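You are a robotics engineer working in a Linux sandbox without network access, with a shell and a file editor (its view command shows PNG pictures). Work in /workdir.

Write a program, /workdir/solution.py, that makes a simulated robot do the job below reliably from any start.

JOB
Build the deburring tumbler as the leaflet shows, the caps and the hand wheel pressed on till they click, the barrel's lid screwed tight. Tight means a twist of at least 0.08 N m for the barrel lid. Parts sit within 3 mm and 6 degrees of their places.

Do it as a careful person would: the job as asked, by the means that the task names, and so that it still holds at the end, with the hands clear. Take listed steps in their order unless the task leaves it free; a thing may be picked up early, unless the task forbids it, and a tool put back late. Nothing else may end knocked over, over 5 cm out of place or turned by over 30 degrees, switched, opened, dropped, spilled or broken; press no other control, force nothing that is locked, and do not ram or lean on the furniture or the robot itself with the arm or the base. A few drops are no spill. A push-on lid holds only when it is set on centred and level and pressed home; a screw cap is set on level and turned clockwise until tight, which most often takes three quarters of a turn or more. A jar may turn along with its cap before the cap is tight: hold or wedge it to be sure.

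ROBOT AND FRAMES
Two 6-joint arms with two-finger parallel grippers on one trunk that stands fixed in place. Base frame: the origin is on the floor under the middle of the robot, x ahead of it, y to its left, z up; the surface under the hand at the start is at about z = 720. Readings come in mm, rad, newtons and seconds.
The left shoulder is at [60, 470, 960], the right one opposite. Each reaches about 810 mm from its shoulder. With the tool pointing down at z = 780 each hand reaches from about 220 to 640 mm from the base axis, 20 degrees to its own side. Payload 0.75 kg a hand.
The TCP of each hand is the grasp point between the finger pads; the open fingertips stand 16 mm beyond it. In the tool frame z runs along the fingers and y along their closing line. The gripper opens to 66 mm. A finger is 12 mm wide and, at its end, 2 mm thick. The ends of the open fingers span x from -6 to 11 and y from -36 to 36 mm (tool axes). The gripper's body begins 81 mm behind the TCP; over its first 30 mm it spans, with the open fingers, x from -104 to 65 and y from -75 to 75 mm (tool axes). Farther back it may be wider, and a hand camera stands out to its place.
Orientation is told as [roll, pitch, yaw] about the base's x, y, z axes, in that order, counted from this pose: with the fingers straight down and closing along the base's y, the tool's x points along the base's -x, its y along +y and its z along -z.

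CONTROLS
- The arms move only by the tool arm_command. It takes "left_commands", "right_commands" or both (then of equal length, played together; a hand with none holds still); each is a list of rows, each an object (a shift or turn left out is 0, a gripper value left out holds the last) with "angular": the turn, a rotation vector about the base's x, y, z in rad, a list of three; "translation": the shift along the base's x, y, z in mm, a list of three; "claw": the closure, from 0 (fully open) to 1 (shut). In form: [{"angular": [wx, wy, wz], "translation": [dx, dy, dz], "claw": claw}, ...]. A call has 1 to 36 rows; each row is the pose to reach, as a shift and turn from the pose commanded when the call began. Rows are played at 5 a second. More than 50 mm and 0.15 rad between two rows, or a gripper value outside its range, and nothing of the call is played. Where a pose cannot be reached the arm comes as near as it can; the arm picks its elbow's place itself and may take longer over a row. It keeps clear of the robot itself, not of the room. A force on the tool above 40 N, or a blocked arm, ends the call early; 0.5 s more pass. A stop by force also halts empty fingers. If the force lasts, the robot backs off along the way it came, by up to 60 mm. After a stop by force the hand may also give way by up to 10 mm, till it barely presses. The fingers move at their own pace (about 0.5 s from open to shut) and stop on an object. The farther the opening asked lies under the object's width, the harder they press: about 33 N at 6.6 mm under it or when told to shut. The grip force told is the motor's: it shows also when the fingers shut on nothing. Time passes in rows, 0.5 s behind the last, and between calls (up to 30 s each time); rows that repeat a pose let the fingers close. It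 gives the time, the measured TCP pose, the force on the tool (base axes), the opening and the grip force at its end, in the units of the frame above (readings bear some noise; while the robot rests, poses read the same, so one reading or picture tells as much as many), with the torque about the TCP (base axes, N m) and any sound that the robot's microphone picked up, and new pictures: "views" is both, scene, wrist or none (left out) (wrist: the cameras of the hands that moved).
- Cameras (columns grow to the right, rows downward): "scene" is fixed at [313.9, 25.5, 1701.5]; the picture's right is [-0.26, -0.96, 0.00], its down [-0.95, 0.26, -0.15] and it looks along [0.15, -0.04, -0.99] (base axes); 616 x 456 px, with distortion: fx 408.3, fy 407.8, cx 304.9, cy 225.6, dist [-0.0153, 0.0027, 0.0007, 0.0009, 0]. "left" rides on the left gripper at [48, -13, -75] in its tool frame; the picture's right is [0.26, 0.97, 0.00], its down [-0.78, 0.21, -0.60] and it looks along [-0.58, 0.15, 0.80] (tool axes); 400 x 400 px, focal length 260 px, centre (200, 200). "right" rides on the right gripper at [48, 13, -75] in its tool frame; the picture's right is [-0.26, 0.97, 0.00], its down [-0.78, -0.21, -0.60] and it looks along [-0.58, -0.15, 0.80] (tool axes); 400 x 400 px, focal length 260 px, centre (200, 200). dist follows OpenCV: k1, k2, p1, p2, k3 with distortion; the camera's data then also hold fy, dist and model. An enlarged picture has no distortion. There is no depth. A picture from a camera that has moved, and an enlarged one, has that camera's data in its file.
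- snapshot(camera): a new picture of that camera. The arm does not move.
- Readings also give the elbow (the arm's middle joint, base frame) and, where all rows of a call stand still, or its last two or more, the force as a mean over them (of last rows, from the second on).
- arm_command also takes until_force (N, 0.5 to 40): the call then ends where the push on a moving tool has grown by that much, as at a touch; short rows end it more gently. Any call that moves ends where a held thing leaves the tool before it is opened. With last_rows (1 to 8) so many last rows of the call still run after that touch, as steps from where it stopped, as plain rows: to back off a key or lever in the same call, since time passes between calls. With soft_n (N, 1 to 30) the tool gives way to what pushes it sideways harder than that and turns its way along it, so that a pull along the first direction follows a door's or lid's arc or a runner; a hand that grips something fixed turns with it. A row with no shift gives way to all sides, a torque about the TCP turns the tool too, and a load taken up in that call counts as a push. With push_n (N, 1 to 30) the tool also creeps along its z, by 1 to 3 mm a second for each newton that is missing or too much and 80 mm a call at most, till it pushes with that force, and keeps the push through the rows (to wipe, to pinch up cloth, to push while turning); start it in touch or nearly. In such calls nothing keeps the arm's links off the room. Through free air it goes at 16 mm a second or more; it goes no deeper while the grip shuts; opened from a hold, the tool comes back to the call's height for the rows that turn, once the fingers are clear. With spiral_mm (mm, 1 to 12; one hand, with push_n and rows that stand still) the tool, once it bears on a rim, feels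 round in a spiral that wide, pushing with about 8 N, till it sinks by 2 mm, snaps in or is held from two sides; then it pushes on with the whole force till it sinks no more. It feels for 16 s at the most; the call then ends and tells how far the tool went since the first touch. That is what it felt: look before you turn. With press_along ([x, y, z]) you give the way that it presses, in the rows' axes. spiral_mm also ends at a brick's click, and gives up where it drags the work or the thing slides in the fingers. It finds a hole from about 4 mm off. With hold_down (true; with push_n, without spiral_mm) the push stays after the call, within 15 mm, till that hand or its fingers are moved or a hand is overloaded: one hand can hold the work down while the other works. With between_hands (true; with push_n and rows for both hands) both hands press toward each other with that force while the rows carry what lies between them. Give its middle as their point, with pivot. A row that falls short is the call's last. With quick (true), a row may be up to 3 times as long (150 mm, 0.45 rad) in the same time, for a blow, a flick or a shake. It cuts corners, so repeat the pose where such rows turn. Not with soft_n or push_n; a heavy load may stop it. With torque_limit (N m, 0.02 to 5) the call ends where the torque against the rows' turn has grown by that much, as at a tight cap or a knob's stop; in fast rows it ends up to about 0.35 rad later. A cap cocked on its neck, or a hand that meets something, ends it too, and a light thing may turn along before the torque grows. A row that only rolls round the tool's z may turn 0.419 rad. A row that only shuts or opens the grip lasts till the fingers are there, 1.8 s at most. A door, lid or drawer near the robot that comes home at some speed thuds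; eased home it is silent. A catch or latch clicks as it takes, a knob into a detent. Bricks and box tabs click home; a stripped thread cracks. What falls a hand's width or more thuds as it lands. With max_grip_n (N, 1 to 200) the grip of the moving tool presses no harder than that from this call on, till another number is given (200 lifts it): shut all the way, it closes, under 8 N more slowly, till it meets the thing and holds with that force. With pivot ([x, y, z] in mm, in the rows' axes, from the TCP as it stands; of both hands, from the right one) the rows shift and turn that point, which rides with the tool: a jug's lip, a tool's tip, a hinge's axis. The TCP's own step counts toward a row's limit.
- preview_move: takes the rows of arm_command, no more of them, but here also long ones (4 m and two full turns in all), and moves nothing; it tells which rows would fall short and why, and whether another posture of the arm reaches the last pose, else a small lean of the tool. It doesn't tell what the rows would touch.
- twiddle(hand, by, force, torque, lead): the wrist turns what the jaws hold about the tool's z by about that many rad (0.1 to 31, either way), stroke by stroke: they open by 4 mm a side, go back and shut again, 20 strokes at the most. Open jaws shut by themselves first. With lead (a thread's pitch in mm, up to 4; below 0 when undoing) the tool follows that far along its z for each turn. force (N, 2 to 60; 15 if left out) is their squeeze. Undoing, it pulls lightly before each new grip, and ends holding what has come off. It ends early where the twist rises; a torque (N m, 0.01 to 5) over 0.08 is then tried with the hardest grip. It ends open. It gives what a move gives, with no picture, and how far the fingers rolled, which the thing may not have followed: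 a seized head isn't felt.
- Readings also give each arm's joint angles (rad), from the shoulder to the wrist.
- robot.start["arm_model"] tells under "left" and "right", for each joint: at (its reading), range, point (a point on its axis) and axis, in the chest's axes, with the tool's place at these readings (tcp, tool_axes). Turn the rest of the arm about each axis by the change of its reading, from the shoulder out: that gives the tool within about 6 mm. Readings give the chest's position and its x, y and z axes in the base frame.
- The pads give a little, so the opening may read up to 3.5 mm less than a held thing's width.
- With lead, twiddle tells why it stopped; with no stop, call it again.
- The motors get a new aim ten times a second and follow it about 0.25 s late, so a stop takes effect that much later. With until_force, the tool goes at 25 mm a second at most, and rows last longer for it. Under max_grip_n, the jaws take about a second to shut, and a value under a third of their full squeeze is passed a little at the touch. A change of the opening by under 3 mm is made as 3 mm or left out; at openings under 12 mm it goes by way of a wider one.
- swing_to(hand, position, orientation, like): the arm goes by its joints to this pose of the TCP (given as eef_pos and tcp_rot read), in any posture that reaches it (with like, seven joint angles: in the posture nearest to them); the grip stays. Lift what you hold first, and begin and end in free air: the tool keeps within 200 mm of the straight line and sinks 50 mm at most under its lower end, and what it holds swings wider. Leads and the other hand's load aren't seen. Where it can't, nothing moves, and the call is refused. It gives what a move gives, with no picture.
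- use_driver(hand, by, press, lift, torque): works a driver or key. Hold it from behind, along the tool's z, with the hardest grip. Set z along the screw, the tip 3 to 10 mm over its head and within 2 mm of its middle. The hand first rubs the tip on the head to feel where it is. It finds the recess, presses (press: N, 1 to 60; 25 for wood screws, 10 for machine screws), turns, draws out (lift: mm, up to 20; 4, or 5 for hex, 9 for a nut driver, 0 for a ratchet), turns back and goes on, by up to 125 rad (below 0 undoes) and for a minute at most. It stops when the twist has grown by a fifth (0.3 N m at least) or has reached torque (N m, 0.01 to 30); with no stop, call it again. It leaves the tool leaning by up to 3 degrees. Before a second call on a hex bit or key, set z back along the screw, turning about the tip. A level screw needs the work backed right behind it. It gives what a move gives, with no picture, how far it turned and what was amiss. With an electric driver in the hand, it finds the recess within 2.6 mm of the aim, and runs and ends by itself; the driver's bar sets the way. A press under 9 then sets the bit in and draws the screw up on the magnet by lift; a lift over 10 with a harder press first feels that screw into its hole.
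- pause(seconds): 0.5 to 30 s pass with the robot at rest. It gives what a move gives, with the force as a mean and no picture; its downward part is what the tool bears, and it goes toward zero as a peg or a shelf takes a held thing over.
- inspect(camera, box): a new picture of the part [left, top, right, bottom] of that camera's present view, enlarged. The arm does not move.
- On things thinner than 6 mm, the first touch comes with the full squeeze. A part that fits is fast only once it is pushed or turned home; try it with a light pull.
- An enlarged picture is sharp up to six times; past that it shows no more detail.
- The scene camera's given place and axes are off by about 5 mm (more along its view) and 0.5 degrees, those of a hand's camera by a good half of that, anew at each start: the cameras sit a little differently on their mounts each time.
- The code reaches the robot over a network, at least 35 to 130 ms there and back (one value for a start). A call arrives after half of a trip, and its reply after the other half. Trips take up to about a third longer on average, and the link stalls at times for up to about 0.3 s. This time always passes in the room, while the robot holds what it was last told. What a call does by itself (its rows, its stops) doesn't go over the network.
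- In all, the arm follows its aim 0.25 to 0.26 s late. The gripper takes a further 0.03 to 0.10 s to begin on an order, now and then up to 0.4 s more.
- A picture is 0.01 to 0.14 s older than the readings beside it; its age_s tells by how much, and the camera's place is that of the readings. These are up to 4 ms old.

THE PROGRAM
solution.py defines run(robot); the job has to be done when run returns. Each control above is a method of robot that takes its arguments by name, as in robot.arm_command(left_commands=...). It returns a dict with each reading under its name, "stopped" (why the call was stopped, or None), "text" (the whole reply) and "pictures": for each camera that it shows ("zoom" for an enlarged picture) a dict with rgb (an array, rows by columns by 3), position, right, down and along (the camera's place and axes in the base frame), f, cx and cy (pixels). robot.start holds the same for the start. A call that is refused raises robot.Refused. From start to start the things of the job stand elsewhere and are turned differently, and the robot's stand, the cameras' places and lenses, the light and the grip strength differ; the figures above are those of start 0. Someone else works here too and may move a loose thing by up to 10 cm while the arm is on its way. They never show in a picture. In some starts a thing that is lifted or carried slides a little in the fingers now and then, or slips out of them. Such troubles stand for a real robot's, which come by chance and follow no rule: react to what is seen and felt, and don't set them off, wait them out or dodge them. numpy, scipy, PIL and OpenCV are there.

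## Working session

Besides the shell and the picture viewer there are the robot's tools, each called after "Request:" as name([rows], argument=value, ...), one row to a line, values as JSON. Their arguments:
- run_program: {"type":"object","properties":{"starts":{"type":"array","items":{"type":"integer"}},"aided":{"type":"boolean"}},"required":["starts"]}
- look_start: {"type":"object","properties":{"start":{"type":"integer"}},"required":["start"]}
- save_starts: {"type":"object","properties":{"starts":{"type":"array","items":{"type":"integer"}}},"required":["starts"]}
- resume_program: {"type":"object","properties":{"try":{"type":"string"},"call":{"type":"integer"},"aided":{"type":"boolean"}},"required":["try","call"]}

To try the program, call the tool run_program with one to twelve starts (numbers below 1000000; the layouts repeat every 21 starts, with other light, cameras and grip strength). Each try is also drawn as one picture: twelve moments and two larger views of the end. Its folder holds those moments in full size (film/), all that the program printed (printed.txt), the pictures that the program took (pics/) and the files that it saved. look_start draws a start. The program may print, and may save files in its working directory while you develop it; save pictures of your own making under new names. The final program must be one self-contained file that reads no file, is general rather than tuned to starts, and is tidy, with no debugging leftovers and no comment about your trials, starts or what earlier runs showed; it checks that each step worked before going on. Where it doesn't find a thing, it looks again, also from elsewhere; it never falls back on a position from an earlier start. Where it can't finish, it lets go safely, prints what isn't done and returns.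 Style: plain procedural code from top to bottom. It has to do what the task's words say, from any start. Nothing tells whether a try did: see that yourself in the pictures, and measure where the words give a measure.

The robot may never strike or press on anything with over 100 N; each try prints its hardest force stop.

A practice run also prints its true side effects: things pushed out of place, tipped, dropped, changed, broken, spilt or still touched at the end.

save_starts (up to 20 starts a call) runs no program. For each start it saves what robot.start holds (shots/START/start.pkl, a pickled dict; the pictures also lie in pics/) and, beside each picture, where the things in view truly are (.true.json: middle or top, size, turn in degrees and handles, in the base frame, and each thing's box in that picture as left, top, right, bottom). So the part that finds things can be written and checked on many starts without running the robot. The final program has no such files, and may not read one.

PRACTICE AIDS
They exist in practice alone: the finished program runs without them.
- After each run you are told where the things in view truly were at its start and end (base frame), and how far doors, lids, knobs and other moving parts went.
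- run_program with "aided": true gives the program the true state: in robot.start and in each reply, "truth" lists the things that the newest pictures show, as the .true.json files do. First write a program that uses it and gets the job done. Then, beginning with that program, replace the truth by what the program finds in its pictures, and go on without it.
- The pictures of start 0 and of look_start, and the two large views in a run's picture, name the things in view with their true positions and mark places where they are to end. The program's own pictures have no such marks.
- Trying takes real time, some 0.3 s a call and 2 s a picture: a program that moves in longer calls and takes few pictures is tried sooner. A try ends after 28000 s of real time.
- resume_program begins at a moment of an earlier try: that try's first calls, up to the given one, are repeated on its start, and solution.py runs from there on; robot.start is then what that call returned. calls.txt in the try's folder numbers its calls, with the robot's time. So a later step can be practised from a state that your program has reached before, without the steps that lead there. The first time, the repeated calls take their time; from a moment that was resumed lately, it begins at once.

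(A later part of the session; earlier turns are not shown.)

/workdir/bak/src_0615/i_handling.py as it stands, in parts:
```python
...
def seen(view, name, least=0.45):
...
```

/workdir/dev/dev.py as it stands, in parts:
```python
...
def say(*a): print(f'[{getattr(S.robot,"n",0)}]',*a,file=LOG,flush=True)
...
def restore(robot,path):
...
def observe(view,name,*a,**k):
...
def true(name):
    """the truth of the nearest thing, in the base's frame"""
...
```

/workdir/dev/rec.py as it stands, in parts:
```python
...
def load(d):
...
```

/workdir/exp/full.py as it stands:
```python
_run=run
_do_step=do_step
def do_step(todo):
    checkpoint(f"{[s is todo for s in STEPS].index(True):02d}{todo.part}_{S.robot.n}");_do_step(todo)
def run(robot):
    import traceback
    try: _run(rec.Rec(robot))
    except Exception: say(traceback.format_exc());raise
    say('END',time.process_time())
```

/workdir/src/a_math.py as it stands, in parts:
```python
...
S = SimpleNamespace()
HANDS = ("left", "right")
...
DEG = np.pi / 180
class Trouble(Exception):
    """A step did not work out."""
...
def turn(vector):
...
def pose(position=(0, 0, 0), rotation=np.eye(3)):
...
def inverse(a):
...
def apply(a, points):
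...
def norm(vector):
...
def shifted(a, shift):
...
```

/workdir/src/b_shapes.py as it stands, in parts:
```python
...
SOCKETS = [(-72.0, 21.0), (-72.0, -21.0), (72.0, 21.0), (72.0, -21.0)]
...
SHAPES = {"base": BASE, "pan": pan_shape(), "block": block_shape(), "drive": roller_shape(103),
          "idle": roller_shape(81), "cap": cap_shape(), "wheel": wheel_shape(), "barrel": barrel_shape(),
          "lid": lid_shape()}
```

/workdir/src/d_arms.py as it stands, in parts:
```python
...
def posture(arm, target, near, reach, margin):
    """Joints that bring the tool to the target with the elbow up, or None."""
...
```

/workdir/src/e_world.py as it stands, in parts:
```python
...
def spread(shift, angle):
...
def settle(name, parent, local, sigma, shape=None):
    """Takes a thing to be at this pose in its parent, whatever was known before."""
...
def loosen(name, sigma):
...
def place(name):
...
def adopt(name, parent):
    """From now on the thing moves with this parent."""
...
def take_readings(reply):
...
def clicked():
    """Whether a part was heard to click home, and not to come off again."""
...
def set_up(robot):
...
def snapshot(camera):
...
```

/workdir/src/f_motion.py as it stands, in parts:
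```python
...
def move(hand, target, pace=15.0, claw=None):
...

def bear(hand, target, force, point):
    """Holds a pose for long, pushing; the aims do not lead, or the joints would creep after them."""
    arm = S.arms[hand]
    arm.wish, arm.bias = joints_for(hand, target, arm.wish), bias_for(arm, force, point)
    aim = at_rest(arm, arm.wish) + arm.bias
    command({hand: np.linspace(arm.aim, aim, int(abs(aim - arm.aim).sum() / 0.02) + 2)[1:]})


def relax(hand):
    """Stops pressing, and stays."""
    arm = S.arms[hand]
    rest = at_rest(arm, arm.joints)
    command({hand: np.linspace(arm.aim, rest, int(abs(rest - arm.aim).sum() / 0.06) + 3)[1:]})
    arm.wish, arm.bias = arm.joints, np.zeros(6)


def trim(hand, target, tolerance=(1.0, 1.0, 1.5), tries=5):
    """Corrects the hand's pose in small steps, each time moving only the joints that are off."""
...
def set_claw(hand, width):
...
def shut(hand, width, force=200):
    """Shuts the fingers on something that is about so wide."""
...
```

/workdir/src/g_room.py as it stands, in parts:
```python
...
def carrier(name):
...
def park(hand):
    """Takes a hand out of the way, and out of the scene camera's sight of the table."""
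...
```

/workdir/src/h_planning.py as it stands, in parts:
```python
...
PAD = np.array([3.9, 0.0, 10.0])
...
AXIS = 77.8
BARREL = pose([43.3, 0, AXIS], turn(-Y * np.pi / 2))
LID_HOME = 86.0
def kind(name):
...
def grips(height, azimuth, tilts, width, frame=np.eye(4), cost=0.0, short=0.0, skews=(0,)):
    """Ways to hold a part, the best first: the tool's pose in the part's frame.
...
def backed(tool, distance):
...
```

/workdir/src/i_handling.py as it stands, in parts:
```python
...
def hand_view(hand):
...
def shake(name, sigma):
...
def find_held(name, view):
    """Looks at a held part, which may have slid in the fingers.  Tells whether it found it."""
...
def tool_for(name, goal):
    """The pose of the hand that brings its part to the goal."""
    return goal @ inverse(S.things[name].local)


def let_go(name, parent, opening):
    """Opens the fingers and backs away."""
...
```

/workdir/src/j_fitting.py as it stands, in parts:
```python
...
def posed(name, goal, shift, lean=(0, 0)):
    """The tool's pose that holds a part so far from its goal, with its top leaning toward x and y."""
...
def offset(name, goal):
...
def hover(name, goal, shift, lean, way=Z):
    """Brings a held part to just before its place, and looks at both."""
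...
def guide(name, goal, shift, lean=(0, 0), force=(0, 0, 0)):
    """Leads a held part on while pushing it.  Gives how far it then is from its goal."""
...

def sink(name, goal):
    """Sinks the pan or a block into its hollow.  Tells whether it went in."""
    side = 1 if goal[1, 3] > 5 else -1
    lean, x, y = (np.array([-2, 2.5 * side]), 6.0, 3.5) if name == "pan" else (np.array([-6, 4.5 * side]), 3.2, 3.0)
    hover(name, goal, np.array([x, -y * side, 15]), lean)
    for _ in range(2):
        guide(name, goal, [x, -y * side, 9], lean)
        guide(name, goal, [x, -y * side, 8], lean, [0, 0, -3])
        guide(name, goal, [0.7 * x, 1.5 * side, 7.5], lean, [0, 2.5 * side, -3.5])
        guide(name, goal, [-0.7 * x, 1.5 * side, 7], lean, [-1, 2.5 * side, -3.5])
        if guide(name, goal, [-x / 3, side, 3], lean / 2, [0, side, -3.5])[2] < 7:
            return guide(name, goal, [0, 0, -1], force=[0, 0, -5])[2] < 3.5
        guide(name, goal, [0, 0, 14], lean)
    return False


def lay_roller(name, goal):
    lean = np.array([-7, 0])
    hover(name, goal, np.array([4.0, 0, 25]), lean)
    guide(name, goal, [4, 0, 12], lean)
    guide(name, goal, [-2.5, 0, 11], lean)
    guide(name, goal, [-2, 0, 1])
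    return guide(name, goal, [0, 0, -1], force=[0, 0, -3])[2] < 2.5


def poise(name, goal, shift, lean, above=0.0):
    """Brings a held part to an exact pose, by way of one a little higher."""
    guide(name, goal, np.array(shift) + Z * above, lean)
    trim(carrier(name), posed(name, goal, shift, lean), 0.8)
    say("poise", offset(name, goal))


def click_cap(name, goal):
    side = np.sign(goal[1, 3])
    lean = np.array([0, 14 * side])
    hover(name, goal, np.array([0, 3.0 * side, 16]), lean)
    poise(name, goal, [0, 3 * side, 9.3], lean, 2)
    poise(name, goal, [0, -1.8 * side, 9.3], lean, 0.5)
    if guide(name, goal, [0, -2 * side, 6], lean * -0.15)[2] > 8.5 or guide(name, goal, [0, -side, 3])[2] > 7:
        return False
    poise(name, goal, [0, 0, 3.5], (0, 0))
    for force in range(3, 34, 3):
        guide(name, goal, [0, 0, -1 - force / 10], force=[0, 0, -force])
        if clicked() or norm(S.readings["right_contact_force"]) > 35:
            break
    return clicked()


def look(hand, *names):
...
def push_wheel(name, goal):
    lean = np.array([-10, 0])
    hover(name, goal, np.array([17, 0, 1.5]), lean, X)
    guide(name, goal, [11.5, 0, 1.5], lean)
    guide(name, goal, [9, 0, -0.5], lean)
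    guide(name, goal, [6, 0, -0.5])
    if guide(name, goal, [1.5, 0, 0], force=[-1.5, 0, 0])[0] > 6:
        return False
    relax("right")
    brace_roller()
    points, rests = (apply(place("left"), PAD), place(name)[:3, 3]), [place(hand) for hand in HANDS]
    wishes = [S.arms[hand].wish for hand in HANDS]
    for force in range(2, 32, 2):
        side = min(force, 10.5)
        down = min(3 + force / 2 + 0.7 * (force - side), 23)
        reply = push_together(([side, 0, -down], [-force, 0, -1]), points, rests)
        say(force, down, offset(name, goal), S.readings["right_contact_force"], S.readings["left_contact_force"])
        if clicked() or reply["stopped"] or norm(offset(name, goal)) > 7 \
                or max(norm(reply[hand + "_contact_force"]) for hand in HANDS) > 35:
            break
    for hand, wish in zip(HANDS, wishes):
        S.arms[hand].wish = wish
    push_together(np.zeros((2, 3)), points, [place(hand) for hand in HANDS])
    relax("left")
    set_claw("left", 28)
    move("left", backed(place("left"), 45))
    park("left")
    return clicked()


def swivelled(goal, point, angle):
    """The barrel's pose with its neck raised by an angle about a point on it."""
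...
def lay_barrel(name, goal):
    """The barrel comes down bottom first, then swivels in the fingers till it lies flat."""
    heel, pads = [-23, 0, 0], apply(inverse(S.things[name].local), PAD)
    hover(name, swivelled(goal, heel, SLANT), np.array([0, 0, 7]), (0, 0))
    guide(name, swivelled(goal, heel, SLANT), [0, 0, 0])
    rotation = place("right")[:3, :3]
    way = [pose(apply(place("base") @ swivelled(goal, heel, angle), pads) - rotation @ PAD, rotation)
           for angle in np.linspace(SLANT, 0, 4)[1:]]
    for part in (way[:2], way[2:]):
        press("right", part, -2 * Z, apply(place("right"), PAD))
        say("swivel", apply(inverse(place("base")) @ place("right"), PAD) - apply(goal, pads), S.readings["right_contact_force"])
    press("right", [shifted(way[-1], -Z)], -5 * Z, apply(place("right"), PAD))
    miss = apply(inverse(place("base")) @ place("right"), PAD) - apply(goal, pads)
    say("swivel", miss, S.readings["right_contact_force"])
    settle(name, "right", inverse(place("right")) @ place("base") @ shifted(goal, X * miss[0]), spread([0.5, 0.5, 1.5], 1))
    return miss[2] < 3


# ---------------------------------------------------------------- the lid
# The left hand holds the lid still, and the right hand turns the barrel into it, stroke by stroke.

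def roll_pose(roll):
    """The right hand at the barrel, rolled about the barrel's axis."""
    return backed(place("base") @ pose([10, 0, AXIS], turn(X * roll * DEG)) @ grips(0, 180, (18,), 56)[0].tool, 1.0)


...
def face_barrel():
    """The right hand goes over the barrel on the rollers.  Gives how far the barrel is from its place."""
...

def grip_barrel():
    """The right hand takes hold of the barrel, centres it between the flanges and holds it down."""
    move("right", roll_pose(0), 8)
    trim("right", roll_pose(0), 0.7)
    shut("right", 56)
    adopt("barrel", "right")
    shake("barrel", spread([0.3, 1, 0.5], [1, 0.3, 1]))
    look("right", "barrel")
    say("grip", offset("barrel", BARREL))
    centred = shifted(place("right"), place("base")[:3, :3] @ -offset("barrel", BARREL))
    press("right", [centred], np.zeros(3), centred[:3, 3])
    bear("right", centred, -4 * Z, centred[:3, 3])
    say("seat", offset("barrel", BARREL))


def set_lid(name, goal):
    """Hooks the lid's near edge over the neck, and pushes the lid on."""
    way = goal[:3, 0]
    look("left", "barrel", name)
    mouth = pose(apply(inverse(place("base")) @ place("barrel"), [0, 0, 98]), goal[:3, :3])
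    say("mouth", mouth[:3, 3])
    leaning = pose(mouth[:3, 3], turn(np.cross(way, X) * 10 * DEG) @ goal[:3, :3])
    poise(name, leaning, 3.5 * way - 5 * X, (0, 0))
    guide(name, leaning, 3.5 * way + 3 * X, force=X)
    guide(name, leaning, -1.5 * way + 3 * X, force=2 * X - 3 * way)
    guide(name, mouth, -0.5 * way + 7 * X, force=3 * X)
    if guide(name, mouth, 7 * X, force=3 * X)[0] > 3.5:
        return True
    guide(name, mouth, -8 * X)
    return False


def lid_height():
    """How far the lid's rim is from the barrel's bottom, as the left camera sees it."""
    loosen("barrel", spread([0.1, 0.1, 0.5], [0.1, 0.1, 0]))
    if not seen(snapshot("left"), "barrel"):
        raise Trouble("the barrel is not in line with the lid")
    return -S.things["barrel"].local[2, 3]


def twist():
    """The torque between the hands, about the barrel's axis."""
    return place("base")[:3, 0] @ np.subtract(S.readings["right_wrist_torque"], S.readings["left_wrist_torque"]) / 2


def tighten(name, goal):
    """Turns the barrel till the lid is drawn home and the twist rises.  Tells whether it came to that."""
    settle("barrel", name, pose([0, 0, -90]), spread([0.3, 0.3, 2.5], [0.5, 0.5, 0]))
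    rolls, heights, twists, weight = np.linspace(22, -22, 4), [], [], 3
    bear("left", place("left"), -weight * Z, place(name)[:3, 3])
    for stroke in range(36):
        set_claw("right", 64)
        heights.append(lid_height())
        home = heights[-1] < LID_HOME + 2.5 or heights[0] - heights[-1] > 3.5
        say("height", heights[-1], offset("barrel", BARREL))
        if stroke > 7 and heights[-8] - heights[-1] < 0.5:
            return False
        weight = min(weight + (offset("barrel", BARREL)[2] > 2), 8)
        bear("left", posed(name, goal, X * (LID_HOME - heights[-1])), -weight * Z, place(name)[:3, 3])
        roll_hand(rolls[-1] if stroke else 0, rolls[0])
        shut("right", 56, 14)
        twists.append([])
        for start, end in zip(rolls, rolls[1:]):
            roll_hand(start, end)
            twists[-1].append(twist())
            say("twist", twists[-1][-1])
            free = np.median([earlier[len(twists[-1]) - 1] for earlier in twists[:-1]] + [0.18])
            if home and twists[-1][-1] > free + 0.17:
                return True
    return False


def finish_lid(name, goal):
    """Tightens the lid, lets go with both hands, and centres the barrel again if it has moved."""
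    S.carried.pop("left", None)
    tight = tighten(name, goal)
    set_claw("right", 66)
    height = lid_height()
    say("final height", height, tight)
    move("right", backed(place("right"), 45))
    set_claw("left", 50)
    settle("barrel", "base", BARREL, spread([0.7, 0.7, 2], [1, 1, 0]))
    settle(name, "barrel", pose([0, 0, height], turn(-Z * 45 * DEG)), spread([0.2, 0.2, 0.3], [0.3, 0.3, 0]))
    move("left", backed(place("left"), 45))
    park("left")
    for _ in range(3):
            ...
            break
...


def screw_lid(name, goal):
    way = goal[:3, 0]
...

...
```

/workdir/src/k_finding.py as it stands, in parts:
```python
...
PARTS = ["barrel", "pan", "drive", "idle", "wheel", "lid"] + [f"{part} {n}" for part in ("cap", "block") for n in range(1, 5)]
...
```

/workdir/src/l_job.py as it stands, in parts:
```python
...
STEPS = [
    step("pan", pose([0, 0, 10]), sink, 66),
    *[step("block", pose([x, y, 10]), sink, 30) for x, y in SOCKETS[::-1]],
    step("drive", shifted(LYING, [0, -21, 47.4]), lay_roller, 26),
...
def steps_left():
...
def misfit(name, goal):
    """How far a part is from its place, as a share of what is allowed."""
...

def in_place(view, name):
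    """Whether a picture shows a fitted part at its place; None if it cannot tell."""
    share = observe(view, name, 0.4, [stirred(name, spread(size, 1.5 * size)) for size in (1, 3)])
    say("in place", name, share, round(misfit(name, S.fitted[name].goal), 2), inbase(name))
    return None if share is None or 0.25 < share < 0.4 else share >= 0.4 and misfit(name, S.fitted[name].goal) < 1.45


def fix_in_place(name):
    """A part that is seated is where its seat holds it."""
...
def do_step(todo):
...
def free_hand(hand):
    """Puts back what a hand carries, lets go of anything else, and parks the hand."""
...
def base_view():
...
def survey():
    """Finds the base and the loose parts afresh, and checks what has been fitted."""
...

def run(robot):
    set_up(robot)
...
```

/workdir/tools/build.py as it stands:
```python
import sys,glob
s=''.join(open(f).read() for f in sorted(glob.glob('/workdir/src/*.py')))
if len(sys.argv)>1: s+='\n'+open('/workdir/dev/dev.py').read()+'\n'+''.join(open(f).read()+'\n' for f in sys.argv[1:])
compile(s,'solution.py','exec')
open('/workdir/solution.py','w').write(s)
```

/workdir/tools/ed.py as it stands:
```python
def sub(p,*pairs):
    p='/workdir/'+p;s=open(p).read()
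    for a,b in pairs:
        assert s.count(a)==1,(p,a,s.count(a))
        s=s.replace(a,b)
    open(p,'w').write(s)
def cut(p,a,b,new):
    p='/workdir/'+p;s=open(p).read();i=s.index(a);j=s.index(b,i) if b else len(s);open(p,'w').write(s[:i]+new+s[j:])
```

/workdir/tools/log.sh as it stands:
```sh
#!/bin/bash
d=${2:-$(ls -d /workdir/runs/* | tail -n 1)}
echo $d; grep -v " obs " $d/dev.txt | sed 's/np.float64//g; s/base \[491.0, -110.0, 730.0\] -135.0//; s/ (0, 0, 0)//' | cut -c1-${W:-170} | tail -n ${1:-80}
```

```bash
cd /workdir && cat > /tmp/e.py <<'EOF'
exec(open('/workdir/tools/ed.py').read())
J='/workdir/src/j_fitting.py'
cut(J,'def sink(name, goal):','def lay_roller','''def poise(name, goal, shift, lean=(0, 0), above=0.0):
    """Brings a held part to an exact pose, by way of one a little higher."""
    guide(name, goal, np.array(shift) + Z * above, lean)
    trim(carrier(name), posed(name, goal, shift, lean), 0.8)
    say("poise", offset(name, goal))


def sink_pan(name, goal):
    lean = np.array([-2, -2.5])
    hover(name, goal, np.array([6, 3.5, 15]), lean)
    guide(name, goal, [6, 3.5, 9], lean)
    guide(name, goal, [6, 3.5, 8], lean, [0, 0, -3])
    guide(name, goal, [4.2, -1.5, 7.5], lean, [0, -2.5, -3.5])
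    guide(name, goal, [-4.2, -1.5, 7], lean, [-1, -2.5, -3.5])
    if guide(name, goal, [-2, -1, 3], lean / 2, [0, -1, -3.5])[2] > 7:
        return False
    return guide(name, goal, [0, 0, -1], force=[0, 0, -5])[2] < 3.5


def sink_block(name, goal):
    side = np.sign(goal[1, 3])
    lean = np.array([-12, 7 * side])
    hover(name, goal, np.array([3, -3 * side, 16]), lean)
    poise(name, goal, [3, -3 * side, 11.7], lean, 1.5)
    poise(name, goal, [-1.7, -3 * side, 11.7], lean)
    guide(name, goal, [-1.7, 1.5 * side, 11.4], lean)
    guide(name, goal, [-1.5, 1.2 * side, 8], lean / 2)
    if guide(name, goal, [-0.7, 0.5 * side, 3], force=[0, 0, -1])[2] > 7.5:
        return False
    return guide(name, goal, [0, 0, -1], force=[0, 0, -5])[2] < 3.5


''')
cut(J,'''def poise(name, goal, shift, lean, above=0.0):''','def click_cap','')
sub(J,('poise(name, goal, [0, 0, 3.5], (0, 0))','poise(name, goal, [0, 0, 3.5])'),
('''    park("left")
    return clicked()
''','''    park("left")
    if clicked() and look("right", "base") and find_held(name, hand_view("right")):
        poise(name, goal, X)
    return clicked()
'''),
('''    heel, pads = [-23, 0, 0], apply(inverse(S.things[name].local), PAD)
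''','''    heel, pads, goal = [-23, 0, 0], apply(inverse(S.things[name].local), PAD), shifted(goal, -X)
'''),
('''# The left hand holds the lid still, and the right hand turns the barrel into it, stroke by stroke.
''','''# The left hand holds the lid still, and the right hand turns the barrel into it, stroke by stroke.  Meanwhile the
# barrel is kept just clear of the rollers, since a push down on it wedges them apart and tips the blocks.

CLEAR = 2.2 * Z

'''),
('pose([10, 0, AXIS], turn(X * roll * DEG))','pose([10, 0, AXIS + 0.7], turn(X * roll * DEG))'),
('poise(name, leaning, 3.5 * way - 5 * X, (0, 0))','poise(name, leaning, 3.5 * way - 5 * X)'),
)
cut(J,'def grip_barrel():','def set_lid','''def hold_barrel():
    """Keeps the barrel between the flanges, just clear of the rollers."""
    trim(carrier("barrel"), posed("barrel", BARREL, CLEAR), 1.0, 3)
    say("held", offset("barrel", BARREL), true("barrel"))


def grip_barrel():
    move("right", roll_pose(0), 8)
    trim("right", roll_pose(0), 0.7)
    shut("right", 56)
    adopt("barrel", "right")
    shake("barrel", spread([0.3, 1, 0.5], [1, 0.3, 1]))
    look("right", "base", "barrel")
    say("grip", offset("barrel", BARREL))
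    guide("barrel", BARREL, CLEAR)
    hold_barrel()
    relax("right")


''')
cut(J,'def lid_height():','def twist','''def lid_height():
    """How far the lid's rim is from the barrel's bottom, as the left camera sees it."""
    loosen("barrel", spread([0.1, 0.1, 0.5], [0.1, 0.1, 0]))
    shake("lid", spread(0.1, [0.2, 1, 0.2]))
    view = snapshot("left")
    observe(view, "base")
    if not seen(view, "barrel"):
        raise Trouble("the barrel is not in line with the lid")
    return -S.things["barrel"].local[2, 3]


''')
sub(J,('''def tighten(name, goal):''','def tighten():'),
('''    settle("barrel", name, pose([0, 0, -90]), spread([0.3, 0.3, 2.5], [0.5, 0.5, 0]))
    rolls, heights, twists, weight = np.linspace(22, -22, 4), [], [], 3
    bear("left", place("left"), -weight * Z, place(name)[:3, 3])
''','''    settle("barrel", "lid", pose([0, 0, -90], turn(Z * 45 * DEG)), spread([0.3, 0.3, 2.5], [0.5, 0.5, 0]))
    rolls, heights, twists = np.linspace(22, -22, 4), [], []
    relax("left")
'''),
('''        weight = min(weight + (offset("barrel", BARREL)[2] > 2), 8)
        bear("left", posed(name, goal, X * (LID_HOME - heights[-1])), -weight * Z, place(name)[:3, 3])
''','''        hold_barrel()
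'''))
cut(J,'def finish_lid(name, goal):','def screw_lid(','''def finish_lid():
    """Tightens the lid, and lets go with both hands."""
    S.carried.pop("left", None)
    tight = tighten()
    set_claw("right", 66)
    height = lid_height()
    say("final height", height, tight)
    hold_barrel()
    move("right", backed(place("right"), 45))
    set_claw("left", 50)
    settle("barrel", "base", BARREL, spread([0.7, 0.7, 2], [1, 1, 0]))
    settle("lid", "barrel", pose([0, 0, height], turn(-Z * 45 * DEG)), spread([0.2, 0.2, 0.3], [0.3, 0.3, 0]))
    move("left", backed(place("left"), 45))
    park("left")
    return tight


''')
s=open(J).read().replace('finish_lid(name, goal)','finish_lid()');open(J,'w').write(s)
sub('/workdir/src/i_handling.py',('    return goal @ inverse(S.things[name].local)\n','    return goal @ inverse(place(name)) @ place(carrier(name))\n'))
cut('/workdir/src/f_motion.py','def bear(','def relax','')
sub('/workdir/src/l_job.py',('pose([0, 0, 10]), sink, 66','pose([0, 0, 10]), sink_pan, 66'),('pose([x, y, 10]), sink, 30','pose([x, y, 10]), sink_block, 30'))
EOF
python3 /tmp/e.py && cat tools/ed.py && grep -n "def poise" src/*.py && grep -n "bear(" src/*.py; cat > /tmp/r.py <<'EOF'
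import glob,pickle,sys
src=''.join(open(f).read() for f in sorted(glob.glob('/workdir/src/*.py')));exec(src);exec(open('/workdir/dev/dev.py').read())
class R: pass
restore(R(),glob.glob('/workdir/runs/037_start31/cp_01block*')[0])
print(S.arms['right'].wrist)
B=place('base')
for x,y in SOCKETS:
  for tilt in (20,25,30,35):
    g=grips(33,180,(tilt,),24)[0]
    out=[]
    for lean,sh in (((-12,7*np.sign(y)),[3,-3*np.sign(y),12]),((-12,7*np.sign(y)),[3,-3*np.sign(y),38]),((0,0),[0,0,0])):
        T=B@pose(np.array([x,y,10])+sh,turn(np.array([-lean[1],lean[0],0])*DEG))@g.tool
        j=posture(S.arms['right'],T,np.zeros(6),603,-.02)
        out.append((round(norm(apply(T,S.arms['right'].wrist)-S.arms['right'].shoulder)),None if j is None else j.round(2)[[1,3,4]]))
    print(x,y,tilt,out)
EOF
OMP_NUM_THREADS=1 python3 /tmp/r.py
```

```text
[  -0.11    0.04 -199.73]
-72.0 21.0 20 [(618, None), (619, None), (568, array([1.02, 0.05, 0.87]))]
-72.0 21.0 25 [(600, array([1.21, 0.16, 1.25])), (601, array([1.18, 0.15, 1.31])), (551, array([0.96, 0.08, 0.7 ]))]
-72.0 21.0 30 [(582, array([1.08, 0.19, 1.02])), (583, array([1.04, 0.18, 1.07])), (535, array([0.92, 0.12, 0.53]))]
-72.0 21.0 35 [(565, array([1.  , 0.23, 0.84])), (566, array([0.96, 0.22, 0.89])), (520, array([0.89, 0.2 , 0.38]))]
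-72.0 -21.0 20 [(611, None), (612, None), (565, array([1.01, 0.02, 0.85]))]
-72.0 -21.0 25 [(593, array([ 1.14, -0.13,  1.16])), (594, array([ 1.11, -0.12,  1.22])), (548, array([0.95, 0.03, 0.68]))]
-72.0 -21.0 30 [(575, array([ 1.04, -0.14,  0.96])), (576, array([ 1.  , -0.13,  1.01])), (532, array([0.91, 0.05, 0.52]))]
-72.0 -21.0 35 [(558, array([ 0.97, -0.15,  0.78])), (558, array([ 0.92, -0.14,  0.83])), (516, array([0.88, 0.08, 0.36]))]
72.0 21.0 20 [(476, array([0.67, 0.19, 0.83])), (478, array([0.63, 0.19, 0.89])), (426, array([0.59, 0.13, 0.43]))]
72.0 21.0 25 [(458, array([0.63, 0.25, 0.7 ])), (460, array([0.58, 0.23, 0.76])), (409, array([0.57, 0.25, 0.29]))]
72.0 21.0 30 [(441, array([0.6 , 0.33, 0.57])), (442, array([0.54, 0.3 , 0.63])), (393, array([0.56, 0.55, 0.16]))]
72.0 21.0 35 [(424, array([0.57, 0.45, 0.45])), (425, array([0.51, 0.4 , 0.5 ])), (378, array([ 0.55, -1.52, -0.1 ]))]
72.0 -21.0 20 [(467, array([ 0.65, -0.17,  0.78])), (469, array([ 0.6 , -0.16,  0.84])), (421, array([0.58, 0.05, 0.41]))]
72.0 -21.0 25 [(449, array([ 0.61, -0.19,  0.64])), (451, array([ 0.56, -0.18,  0.7 ])), (404, array([0.56, 0.1 , 0.27]))]
72.0 -21.0 30 [(431, array([ 0.58, -0.23,  0.5 ])), (433, array([ 0.52, -0.21,  0.57])), (388, array([0.55, 0.26, 0.13]))]
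72.0 -21.0 35 [(414, array([ 0.55, -0.3 ,  0.37])), (415, array([ 0.49, -0.25,  0.43])), (373, array([ 0.54, -1.04, -0.05]))]Traceback (most recent call last):
  File "/tmp/e.py", line 3, in <module>
    cut(J,'def sink(name, goal):','def lay_roller','''def poise(name, goal, shift, lean=(0, 0), above=0.0):
    ~~~^^^^^^^^^^^^^^^^^^^^^^^^^^^^^^^^^^^^^^^^^^^^^^^^^^^^^^^^^^^^^^^^^^^^^^^^^^^^^^^^^^^^^^^^^^^^^^^^^^^^
        """Brings a held part to an exact pose, by way of one a little higher."""
        ^^^^^^^^^^^^^^^^^^^^^^^^^^^^^^^^^^^^^^^^^^^^^^^^^^^^^^^^^^^^^^^^^^^^^^^^^
    ...<29 lines>...
    
    
    ''')
    ^^^^
  File "<string>", line 8, in cut
FileNotFoundError: [Errno 2] No such file or directory: '/workdir//workdir/src/j_fitting.py'
```

```bash
cd /workdir && python3 - <<'EOF'
s=open('/tmp/e.py').read().replace("'/workdir/src/","'src/")
a=s.index("def sink_block");b=s.index("''')\ncut(J,'''def poise")
s=s[:a]+'''def sink_block(name, goal):
    way = np.sign(goal[:3, 3]) * [-1, 1, 1]
    lean = way[:2] * [12, 7]
    hover(name, goal, way * [-3, -3, 16], lean)
    poise(name, goal, way * [-3, -3, 11.7], lean, 1.5)
    poise(name, goal, way * [1.7, -3, 11.7], lean)
    guide(name, goal, way * [1.7, 1.5, 11.4], lean)
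    guide(name, goal, way * [1.5, 1.2, 8], lean / 2)
    if guide(name, goal, way * [0.7, 0.5, 3], force=[0, 0, -1])[2] > 7.5:
        return False
    return guide(name, goal, [0, 0, -1], force=[0, 0, -5])[2] < 3.5


'''+s[b:]
open('/tmp/e.py','w').write(s)
EOF
python3 /tmp/e.py && grep -n "def poise" src/*.py; grep -n "bear(" src/*.py; grep -n "SOCKETS =" src/*.py; diff -q src bak/src_037
```

```text
src/j_fitting.py:38:def poise(name, goal, shift, lean=(0, 0), above=0.0):
src/b_shapes.py:132:SOCKETS = [(-72.0, 21.0), (-72.0, -21.0), (72.0, 21.0), (72.0, -21.0)]
Files src/f_motion.py and bak/src_037/f_motion.py differ
Files src/i_handling.py and bak/src_037/i_handling.py differ
Files src/j_fitting.py and bak/src_037/j_fitting.py differ
Files src/l_job.py and bak/src_037/l_job.py differ
```

```bash
cd /workdir && cat > /tmp/e.py <<'EOF'
exec(open('/workdir/tools/ed.py').read())
L='src/l_job.py'
sub(L,('''def in_place(view, name):
    """Whether a picture shows a fitted part at its place; None if it cannot tell."""
''','''def in_place(view, name):
    """Whether a picture shows a fitted part at its place; None if it cannot tell.

    A part that is fast on another may lean with that, and is still fitted.
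    """
    allowed = 4 if kind(name) in ("cap", "wheel") or "lid" in S.fitted else 1.45
'''),('misfit(name, S.fitted[name].goal) < 1.45','misfit(name, S.fitted[name].goal) < allowed'))
cut(L,'def run(robot):',None,'') if False else None
s=open('/workdir/'+L).read()
s=s[:s.index('def run(robot):')]+'''def lean_of_blocks():
    """How far the caps stand beside their places, at the most."""
    view, caps = base_view(), [name for name in S.fitted if kind(name) == "cap"]
    observe(view, "base")
    for name in caps:
        fix_in_place(name)
        in_place(view, name)
    say("lean", [offset(name, S.fitted[name].goal).round(1) for name in caps])
    return max(norm(offset(name, S.fitted[name].goal)[:2]) for name in caps)


def sits_true():
    """Whether the barrel lies between the flanges on upright blocks.  If not, it is lifted and set down again."""
    upright = lean_of_blocks() < 2
    good = np.all(abs(face_barrel() - 0.7 * Z) < [1.5, 2, 2]) and upright
    if not good:
        grip_barrel()
        let_go("barrel", "base", 66)
    park("right")
    return good


def run(robot):
    set_up(robot)
    setbacks, finished = [], False
    while not finished and len(setbacks) < 30 and setbacks.count(len(steps_left())) < 6:
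        try:
            for hand in HANDS:
                free_hand(hand)
            survey()
            finished = not steps_left() and sits_true()
            for todo in steps_left():
                do_step(todo)
        except (Trouble, robot.Refused) as trouble:
            print("Trouble:", trouble)
            say("TROUBLE", trouble)
        setbacks.append(len(steps_left()))
    for hand in () if finished else HANDS:
        try:
            free_hand(hand)
        except (Trouble, robot.Refused) as trouble:
            print("Trouble:", trouble)
    undone = ", ".join(todo.part for todo in steps_left()) or "setting the barrel true on the rollers"
    print("The tumbler is built." if finished else f"Not done: {undone}")
'''
open('/workdir/'+L,'w').write(s)
EOF
python3 /tmp/e.py; ls runs/037_start31/cp_* runs/037_start33/cp_* | tr '\n' ' '; cat exp/e13.py; cat dev/rec.py; grep -n "TROUBLE\|done lid\|final" runs/037_start{29,31,33,34}/dev.txt | cut -c1-150
```

```text
runs/037_start31/cp_00pan_54.pkl runs/037_start31/cp_01block_79.pkl runs/037_start31/cp_02block_125.pkl runs/037_start31/cp_03block_172.pkl runs/037_start31/cp_03block_258.pkl runs/037_start31/cp_04block_283.pkl runs/037_start31/cp_05drive_330.pkl runs/037_start31/cp_06idle_357.pkl runs/037_start31/cp_07cap_383.pkl runs/037_start31/cp_08cap_1061.pkl runs/037_start31/cp_08cap_1176.pkl runs/037_start31/cp_08cap_1248.pkl runs/037_start31/cp_08cap_1307.pkl runs/037_start31/cp_08cap_1419.pkl runs/037_start31/cp_08cap_1524.pkl runs/037_start31/cp_08cap_415.pkl runs/037_start31/cp_08cap_795.pkl runs/037_start31/cp_08cap_945.pkl runs/037_start31/cp_09cap_452.pkl runs/037_start31/cp_10cap_485.pkl runs/037_start31/cp_11wheel_517.pkl runs/037_start31/cp_12barrel_566.pkl runs/037_start31/cp_13lid_614.pkl runs/037_start33/cp_00pan_53.pkl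 runs/037_start33/cp_01block_102.pkl runs/037_start33/cp_01block_188.pkl runs/037_start33/cp_02block_232.pkl runs/037_start33/cp_03block_280.pkl runs/037_start33/cp_04block_305.pkl runs/037_start33/cp_04block_387.pkl runs/037_start33/cp_05drive_412.pkl runs/037_start33/cp_06idle_435.pkl runs/037_start33/cp_07cap_457.pkl runs/037_start33/cp_07cap_890.pkl runs/037_start33/cp_07cap_896.pkl runs/037_start33/cp_07cap_901.pkl runs/037_start33/cp_07cap_906.pkl runs/037_start33/cp_07cap_911.pkl runs/037_start33/cp_07cap_916.pkl runs/037_start33/cp_08cap_495.pkl runs/037_start33/cp_09cap_537.pkl runs/037_start33/cp_10cap_574.pkl runs/037_start33/cp_11wheel_614.pkl runs/037_start33/cp_12barrel_656.pkl runs/037_start33/cp_13lid_704.pkl def tq(tag):
    R=place('base')[:3,:3].T;r=S.readings
    T=inverse(place('base'))@place('right');L=inverse(place('base'))@place('left')
    return f"roll {np.arctan2(T[1,2],-T[2,2])/DEG:.1f} {apply(T,PAD)} F{R@r['right_contact_force']} T{R@r['right_wrist_torque']} w{r['right_grip_width']} {r['right_grip_force']} | L {np.arctan2(L[1,2],-L[2,2])/DEG:.1f} {R@r['left_wrist_torque']}"
def run(robot):
    robot=rec.Rec(robot);restore(robot,'/workdir/runs/031_start5/cp_on.pkl');take_readings(robot.start)
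    goal=pose([43.3,0,AXIS],turn(X*45*DEG)@turn(-Y*np.pi/2));n='lid'
    settle("barrel", n, pose([0, 0, -92]), spread([0.3, 0.3, 1.5], [0.5, 0.5, 0]))
    relax('left');now=0;last=None;still=0;grip=[4,4,4,7,7,10,10,15,15,22,22,33,33];D=[]
    for k in range(36):
        set_claw('right',64)
        v=snapshot('left');loosen('barrel',spread([0,0,.5],0));observe(v,'barrel');seen=dots(v);D.append(seen)
        c=0 if last is None else float((seen*last).sum());last=seen
        still+=c>.7
        t={x['name']:x for x in S.readings['truth']};b,l=t['tumbler barrel'],t['barrel lid']
        say('same %.2f depth %.2f'%(c,S.things['barrel'].local[2,3]),apply(inverse(BT),b['centre']).round(1),b['tilt'],apply(inverse(BT),l['centre']).round(1),l['tilt'])
        if still>=len(grip): break
        press('left',[posed(n,goal,X*S.things['barrel'].local[2,3]-.5*Z)],np.zeros(3),place(n)[:3,3])
        roll_hand(now,22)
        set_claw('right',0,max_grip_n=grip[still])
        roll_hand(22,-22);now=-22;say('  ',grip[still],tq(''))
    pickle.dump(D,open('dots.pkl','wb'))
    checkpoint('tight')
"""development only: records every call and reply"""
import pickle,time,numpy as np
class Rec:
    def __init__(s,robot):
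        s._r=robot; s.start=robot.start; s.Refused=robot.Refused; s.n=0; s.f=open('log.pkl','wb'); s._log('start',{},robot.start)
    def _log(s,name,kw,r):
        q={k:v for k,v in r.items() if k!='pictures'}
        q['pictures']={c:{k:v for k,v in p.items() if k!='rgb'} for c,p in r.get('pictures',{}).items()}
        pickle.dump((s.n,name,kw,q),s.f); s.f.flush()
    def __getattr__(s,name):
        fn=getattr(s._r,name)
        def call(**kw):
            s.n+=1
            r=fn(**kw); s._log(name,kw,r); return r
        return call
def load(d):
    out=[]
    with open(d+'/log.pkl','rb') as f:
        while True:
            try: out.append(pickle.load(f))
            except EOFError: return out
runs/037_start29/dev.txt:173:[237] TROUBLE the block 4 has slid in the fingers
runs/037_start29/dev.txt:225:[297] TROUBLE the block 4 has slid in the fingers
runs/037_start29/dev.txt:618:[850] final height 85.27178793769518 True
runs/037_start29/dev.txt:622:[856] done lid TRUE barrel lid [-51.6  -0.7  77. ] yaw 135.0 tilt 90 base [491.0, -110.0, 730.0] -135.0
runs/037_start31/dev.txt:165:[229] TROUBLE the block 2 has slid in the fingers
runs/037_start31/dev.txt:555:[775] final height 84.82764140545618 True
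runs/037_start31/dev.txt:559:[781] done lid TRUE barrel lid [-49.5  -1.4  76. ] yaw 135.0 tilt 90 base [491.0, -110.0, 730.0] -135.0
runs/037_start31/dev.txt:632:[902] TROUBLE no grip takes the cap 4 to its place
runs/037_start31/dev.txt:729:[1046] TROUBLE no grip takes the cap 4 to its place
runs/037_start31/dev.txt:796:[1166] TROUBLE no grip takes the cap 4 to its place
runs/037_start31/dev.txt:828:[1220] TROUBLE the cap 4 is not where it was
runs/037_start31/dev.txt:870:[1272] TROUBLE the right arm did not get there: stopped in row 3 (right hand): the force on the tool passed its limit at 
runs/037_start31/dev.txt:876:[1281] TROUBLE in put_back the right arm did not get there: stopped in row 5 (right hand): the force on the tool passed i
runs/037_start31/dev.txt:943:[1409] TROUBLE no grip takes the cap 4 to its place
runs/037_start31/dev.txt:997:[1514] TROUBLE no grip takes the cap 4 to its place
runs/037_start31/dev.txt:1051:[1619] TROUBLE no grip takes the cap 4 to its place
runs/037_start33/dev.txt:118:[153] TROUBLE the block 2 has slid in the fingers
runs/037_start33/dev.txt:284:[358] TROUBLE the block 3 has slid in the fingers
runs/037_start33/dev.txt:685:[877] final height 84.4127062106938 True
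runs/037_start33/dev.txt:689:[883] done lid TRUE barrel lid [-50.9   0.   76. ] yaw 134.0 tilt 91 base [492.0, -110.0, 730.0] -135.0
runs/037_start33/dev.txt:708:[890] TROUBLE no grip takes the cap to its place
runs/037_start33/dev.txt:725:[896] TROUBLE no grip takes the cap to its place
runs/037_start33/dev.txt:742:[901] TROUBLE no grip takes the cap to its place
runs/037_start33/dev.txt:759:[906] TROUBLE no grip takes the cap to its place
runs/037_start33/dev.txt:776:[911] TROUBLE no grip takes the cap to its place
runs/037_start33/dev.txt:793:[916] TROUBLE no grip takes the cap to its place
runs/037_start34/dev.txt:325:[453] TROUBLE the cap 2 is not where it was
runs/037_start34/dev.txt:524:[752] final height 86.39616456983798 True
runs/037_start34/dev.txt:534:[769] done lid TRUE barrel lid [-50.9  -1.4  76. ] yaw 135.0 tilt 90 base [491.0, -110.0, 730.0] -135.0
runs/037_start34/dev.txt:570:[825] TROUBLE the cap 1 is not where it was
runs/037_start34/dev.txt:646:[948] TROUBLE no grip takes the cap 1 to its place
runs/037_start34/dev.txt:702:[1062] TROUBLE no grip takes the cap 1 to its place
runs/037_start34/dev.txt:758:[1174] TROUBLE no grip takes the cap 1 to its place
runs/037_start34/dev.txt:828:[1298] TROUBLE no grip takes the cap 1 to its place
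runs/037_start34/dev.txt:882:[1411] TROUBLE no grip takes the cap 1 to its place
runs/037_start34/dev.txt:936:[1524] TROUBLE no grip takes the cap 1 to its place
runs/037_start34/dev.txt:990:[1645] TROUBLE no grip takes the cap 1 to its place
runs/037_start34/dev.txt:1044:[1762] TROUBLE no grip takes the cap 1 to its place
```

```bash
cd /workdir && cat > exp/res.py <<'EOF'
def set_up(robot):
    import glob
    best=None
    for p in CPS:
        d=pickle.load(open(p,'rb'))[1]
        e=norm(np.array(d['readings']['right_joint angles'])-robot.start['right_joint angles'])+abs(d['readings']['clock']-robot.start['clock'])*1e-3
        if best is None or e<best[0]: best=e,p
    restore(robot,best[1]);take_readings(robot.start);say('restored',best)
    after_restore()
def after_restore():
    if 'lid' in S.fitted:
        for t in steps_left():
            n=[n for n in PARTS if kind(n)==t.part and n not in S.fitted][0]
            S.things[n].shape=SHAPES[t.part];S.fitted[n]=t;fix_in_place(n)
EOF
cat > tools/res.sh <<'EOF'
#!/bin/bash
# usage: res.sh cp1 cp2 ... : builds a program that resumes from whichever checkpoint fits
cd /workdir; python3 -c "
import sys,os;print('CPS=',[os.path.abspath(p) for p in sys.argv[1:]])" "$@" > /tmp/cps.py
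python3 tools/build.py /tmp/cps.py exp/res.py $X exp/full.py
EOF
chmod +x tools/res.sh; tools/res.sh runs/037_start33/cp_07cap_890.pkl runs/037_start31/cp_08cap_795.pkl $(ls runs/037_start34/cp_0[789]cap_7[6-9]*) && ls runs/037_start34/cp_0[789]cap_7[6-9]*; sed -n 888,892p runs/037_start33/calls.txt | cut -c1-150
```

```text
runs/037_start34/cp_08cap_776.pkl
888 1178.5 s inspect
889 1178.8 s inspect
890 1179.6 s inspect
891 1181.1 s arm_command
892 1182.2 s arm_command
```

Request:
resume_program(try="037_start33", call=890, aided=true)

```text
start 33: the program ran to its end; ended at 1246 s after 54 calls; force stops 0; side effects: none; picture: runs/038_start33/film.png
truly, at the start (base frame, mm): chip pan middle [456.0, 26.0, 730.0], turned -136.0 degrees; bearing block middle [639.0, 121.0, 743.0], turned -109.0 degrees; bearing block middle [520.0, 108.0, 743.0], turned -116.0 degrees; bearing block middle [569.0, -11.0, 743.0], turned -120.0 degrees; bearing block middle [602.0, -37.0, 743.0], turned -127.0 degrees; drive roller middle [554.0, -189.0, 740.0], turned 132.0 degrees; idle roller middle [596.0, -219.0, 740.0], turned 132.0 degrees; tumbler barrel middle [692.0, -47.0, 769.0], turned 76.0 degrees; bearing cap middle [275.0, -171.0, 726.0], turned -164.0 degrees; bearing cap middle [321.0, -104.0, 726.0], turned -148.0 degrees; bearing cap middle [278.0, -244.0, 726.0], turned -167.0 degrees; bearing cap middle [335.0, -158.0, 726.0], turned -140.0 degrees; hand wheel middle [386.0, -227.0, 729.0], turned 66.0 degrees; barrel lid middle [458.0, -339.0, 727.0], turned 57.0 degrees; leaflet middle [691.0, -334.0, 853.0], turned -137.0 degrees; roller rest middle [579.0, -200.0, 731.0], turned -138.0 degrees
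truly, at the end (base frame, mm): chip pan middle [491.0, -110.0, 740.0], turned -135.0 degrees; bearing block middle [456.0, -176.0, 753.0], turned -135.0 degrees; bearing block middle [558.0, -74.0, 753.0], turned -135.0 degrees; bearing block middle [425.0, -146.0, 753.0], turned -135.0 degrees; bearing block middle [528.0, -43.0, 753.0], turned -135.0 degrees; drive roller middle [469.0, -103.0, 767.0], turned 135.0 degrees; idle roller middle [506.0, -126.0, 767.0], turned -45.0 degrees; tumbler barrel middle [496.0, -106.0, 797.0], turned -45.0 degrees; bearing cap middle [456.0, -176.0, 773.0], turned -135.0 degrees; bearing cap middle [425.0, -146.0, 773.0], turned -135.0 degrees; bearing cap middle [558.0, -74.0, 773.0], turned 45.0 degrees; bearing cap middle [528.0, -43.0, 773.0], turned -135.0 degrees; hand wheel middle [406.0, -166.0, 767.0], turned 135.0 degrees; barrel lid middle [528.0, -74.0, 797.0], turned 135.0 degrees; leaflet middle [691.0, -334.0, 853.0], turned -137.0 degrees; roller rest middle [579.0, -201.0, 731.0], turned -138.0 degrees
The tumbler is built.
```

```bash
cd /workdir && W=190 tools/log.sh 70 && python3 tools/caps.py 038_start33
```

```text
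/workdir/runs/038_start33
[890] restored (0.0032000000000000422, '/workdir/runs/037_start33/cp_07cap_890.pkl')
[895] in place cap 1 0.7703396011978756 1.61 [-71.51  25.13  48.3   -4.8    0.44  -0.1 ]
[895] in place lid 0.6047407691447358 0.59 [-44.18   0.62  76.99  34.33 -83.98 -35.89]
[895] in place barrel 0.9771572970027905 0.63 [ 41.49  -0.25  78.64  -0.36 -90.42  -0.37]
[895] in place wheel 0.9156612568625103 0.37 [ 91.73 -21.82  47.27   0.02  89.53  -0.02]
[895] in place cap 4 0.688294239395714 0.22 [ 72.44 -21.53  47.07  -0.18  -0.07  -0.02]
[895] in place cap 3 0.8041196439378353 0.27 [72.58 21.36 47.3  -0.05  0.59 -0.35]
[895] in place cap 2 0.4991599134227813 0.32 [-72.33 -21.88  46.78   0.03  -0.06   0.11]
[895] survey [] []
[896] in place cap 2 0.4991426049946187 0.32 [-72.32 -21.88  46.78   0.04  -0.05   0.08]
[896] in place cap 3 0.8021400167823213 0.26 [72.59 21.33 47.29  0.    0.65 -0.37]
[896] in place cap 4 0.6727852690816595 0.22 [ 72.42 -21.55  47.05  -0.24  -0.07  -0.02]
[896] in place cap 1 0.7717163965562824 1.61 [-71.52  25.14  48.29  -4.62   0.45  -0.08]
[896] lean [array([-0.3, -0.9, -0.2]), array([0.6, 0.3, 0.3]), array([ 0.4, -0.6,  0.1]), array([0.5, 4.1, 1.3])]
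[898] barrel [-1.1  -0.39  0.94] TRUE tumbler barrel [-5.7  0.  77. ] yaw -45.0 tilt 91 base [492.0, -110.0, 730.0] -135.0
[906] grip [-0.9  -0.15  0.97]
[907] guide [0.  0.  2.2] -> [-2.01  0.79  1.98] [-13.57   1.19  -0.1 ]
[910] held [-1.79  0.54  2.94] TRUE tumbler barrel [-7.1  0.  80. ] yaw -45.0 tilt 90 base [492.0, -110.0, 730.0] -135.0
[919] in place cap 1 0.6976042326233679 0.1 [-72.3   20.99  46.96   0.48   0.03  -0.32]
[919] in place lid 0.7885417456672772 1.54 [-45.2   -2.42  80.49  35.25 -82.78 -34.55]
[919] in place barrel 0.9870837547099155 1.58 [ 40.29  -0.99  80.43   0.87 -89.41   0.9 ]
[919] in place wheel 0.9172605969376584 0.39 [ 91.72 -21.87  47.24   0.16  89.51  -0.15]
[919] in place cap 4 0.6699444736128196 0.2 [ 72.37 -21.52  47.05  -0.27  -0.13  -0.01]
[919] in place cap 3 0.7588621381582131 0.09 [71.82 21.24 47.04 -0.06  0.38 -0.49]
[919] in place cap 2 0.6225098790294975 0.28 [-72.45 -21.75  47.35  -1.42  -0.17   0.17]
[919] survey [] []
[920] in place cap 2 0.6152705619537902 0.28 [-72.43 -21.77  47.35  -1.48  -0.18   0.17]
[920] in place cap 3 0.7652221751768299 0.08 [71.83 21.21 47.04 -0.03  0.4  -0.48]
[920] in place cap 4 0.6654231723613182 0.21 [ 72.38 -21.54  47.05  -0.26  -0.14  -0.01]
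[920] in place cap 1 0.697659921308593 0.1 [-72.29  21.02  46.96   0.49   0.04  -0.33]
[920] lean [array([-0.4, -0.8,  0.3]), array([-0.2,  0.2,  0. ]), array([ 0.4, -0.5,  0. ]), array([-0.3,  0. , -0. ])]
[922] barrel [-2.03 -0.74  1.36] TRUE tumbler barrel [-7.1 -1.4 78. ] yaw -45.0 tilt 89 base [492.0, -110.0, 730.0] -135.0
[927] grip [-2.21  0.4   1.46]
[928] guide [0.  0.  2.2] -> [-0.88  0.92  1.61] [-10.95   1.82   1.1 ]
[931] held [-1.04  1.07  2.17] TRUE tumbler barrel [-6.4  0.7 80. ] yaw -46.0 tilt 89 base [492.0, -110.0, 730.0] -135.0
[940] in place cap 1 0.6905949121899688 0.16 [-72.26  21.44  47.08   0.29  -0.02  -0.07]
[940] in place lid 0.8114626663594822 0.81 [-44.25  -0.06  79.49  35.07 -83.16 -35.06]
[940] in place barrel 0.980696339399405 1.04 [ 41.29  -0.31  80.22  -0.03 -90.08  -0.05]
[940] in place wheel 0.9053619324898087 0.14 [ 91.39 -20.93  47.35   0.01  89.42  -0.01]
[940] in place cap 4 0.6828778212497232 0.16 [ 72.18 -21.48  47.    -0.27  -0.17  -0.01]
[940] in place cap 3 0.760367343664437 0.11 [71.91 21.3  47.09 -0.    0.27 -0.1 ]
[940] in place cap 2 0.6151027134458735 0.29 [-72.45 -21.81  47.35  -1.63  -0.08   0.19]
[940] survey [] []
[941] in place cap 2 0.561185034937215 0.18 [-72.31 -21.44  46.91  -0.18  -0.01   0.1 ]
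[941] in place cap 3 0.7668661102239944 0.1 [71.95 21.29 47.1  -0.02  0.32 -0.08]
[941] in place cap 4 0.6814083802346477 0.17 [ 72.21 -21.49  47.01  -0.27  -0.16  -0.05]
[941] in place cap 1 0.6907714599538962 0.16 [-72.17  21.46  47.1    0.3    0.01  -0.09]
[941] lean [array([-0.3, -0.4, -0.1]), array([-0. ,  0.3,  0.1]), array([ 0.2, -0.5,  0. ]), array([-0.2,  0.5,  0.1])]
[943] barrel [-0.8  -0.15  1.15] TRUE tumbler barrel [-5.7  0.  77. ] yaw -45.0 tilt 90 base [492.0, -110.0, 730.0] -135.0
[944] END 5.033117944
038_start33
0 +1,+5,1/7    -1,-1,0/1    +0,+0,0/0    +0,+0,0/0   
897 +1,+4,1/7    +0,-2,0/1    +1,+0,0/0    +1,-1,0/0   
905 +1,+4,1/6    +0,+0,0/0    +1,+0,0/0    +1,-1,0/0   
907 +1,+0,0/0    +0,+0,0/0    +0,+0,0/0    +1,-1,0/0   
915 +0,+0,0/0    -1,+0,0/0    -1,+1,0/0    +0,+0,0/0   
921 +1,+0,0/0    +0,+0,0/0    +0,+0,0/0    +1,-1,0/0   
926 +0,+0,0/0    -1,-1,0/0    +0,+0,0/0    +1,-1,0/0   
936 -1,+1,0/0    -2,+0,0/0    -1,+1,0/0    +0,+0,0/0   
942 +0,+0,0/0    -1,-1,0/0    +0,+0,0/0    +1,-1,0/0   
944 -1,+1,0/0    -2,+0,0/0    -1,+1,0/0    +0,+0,0/0   
```

```bash
cd /workdir && python3 tools/build.py exp/full.py
```

```text
(no output)
```

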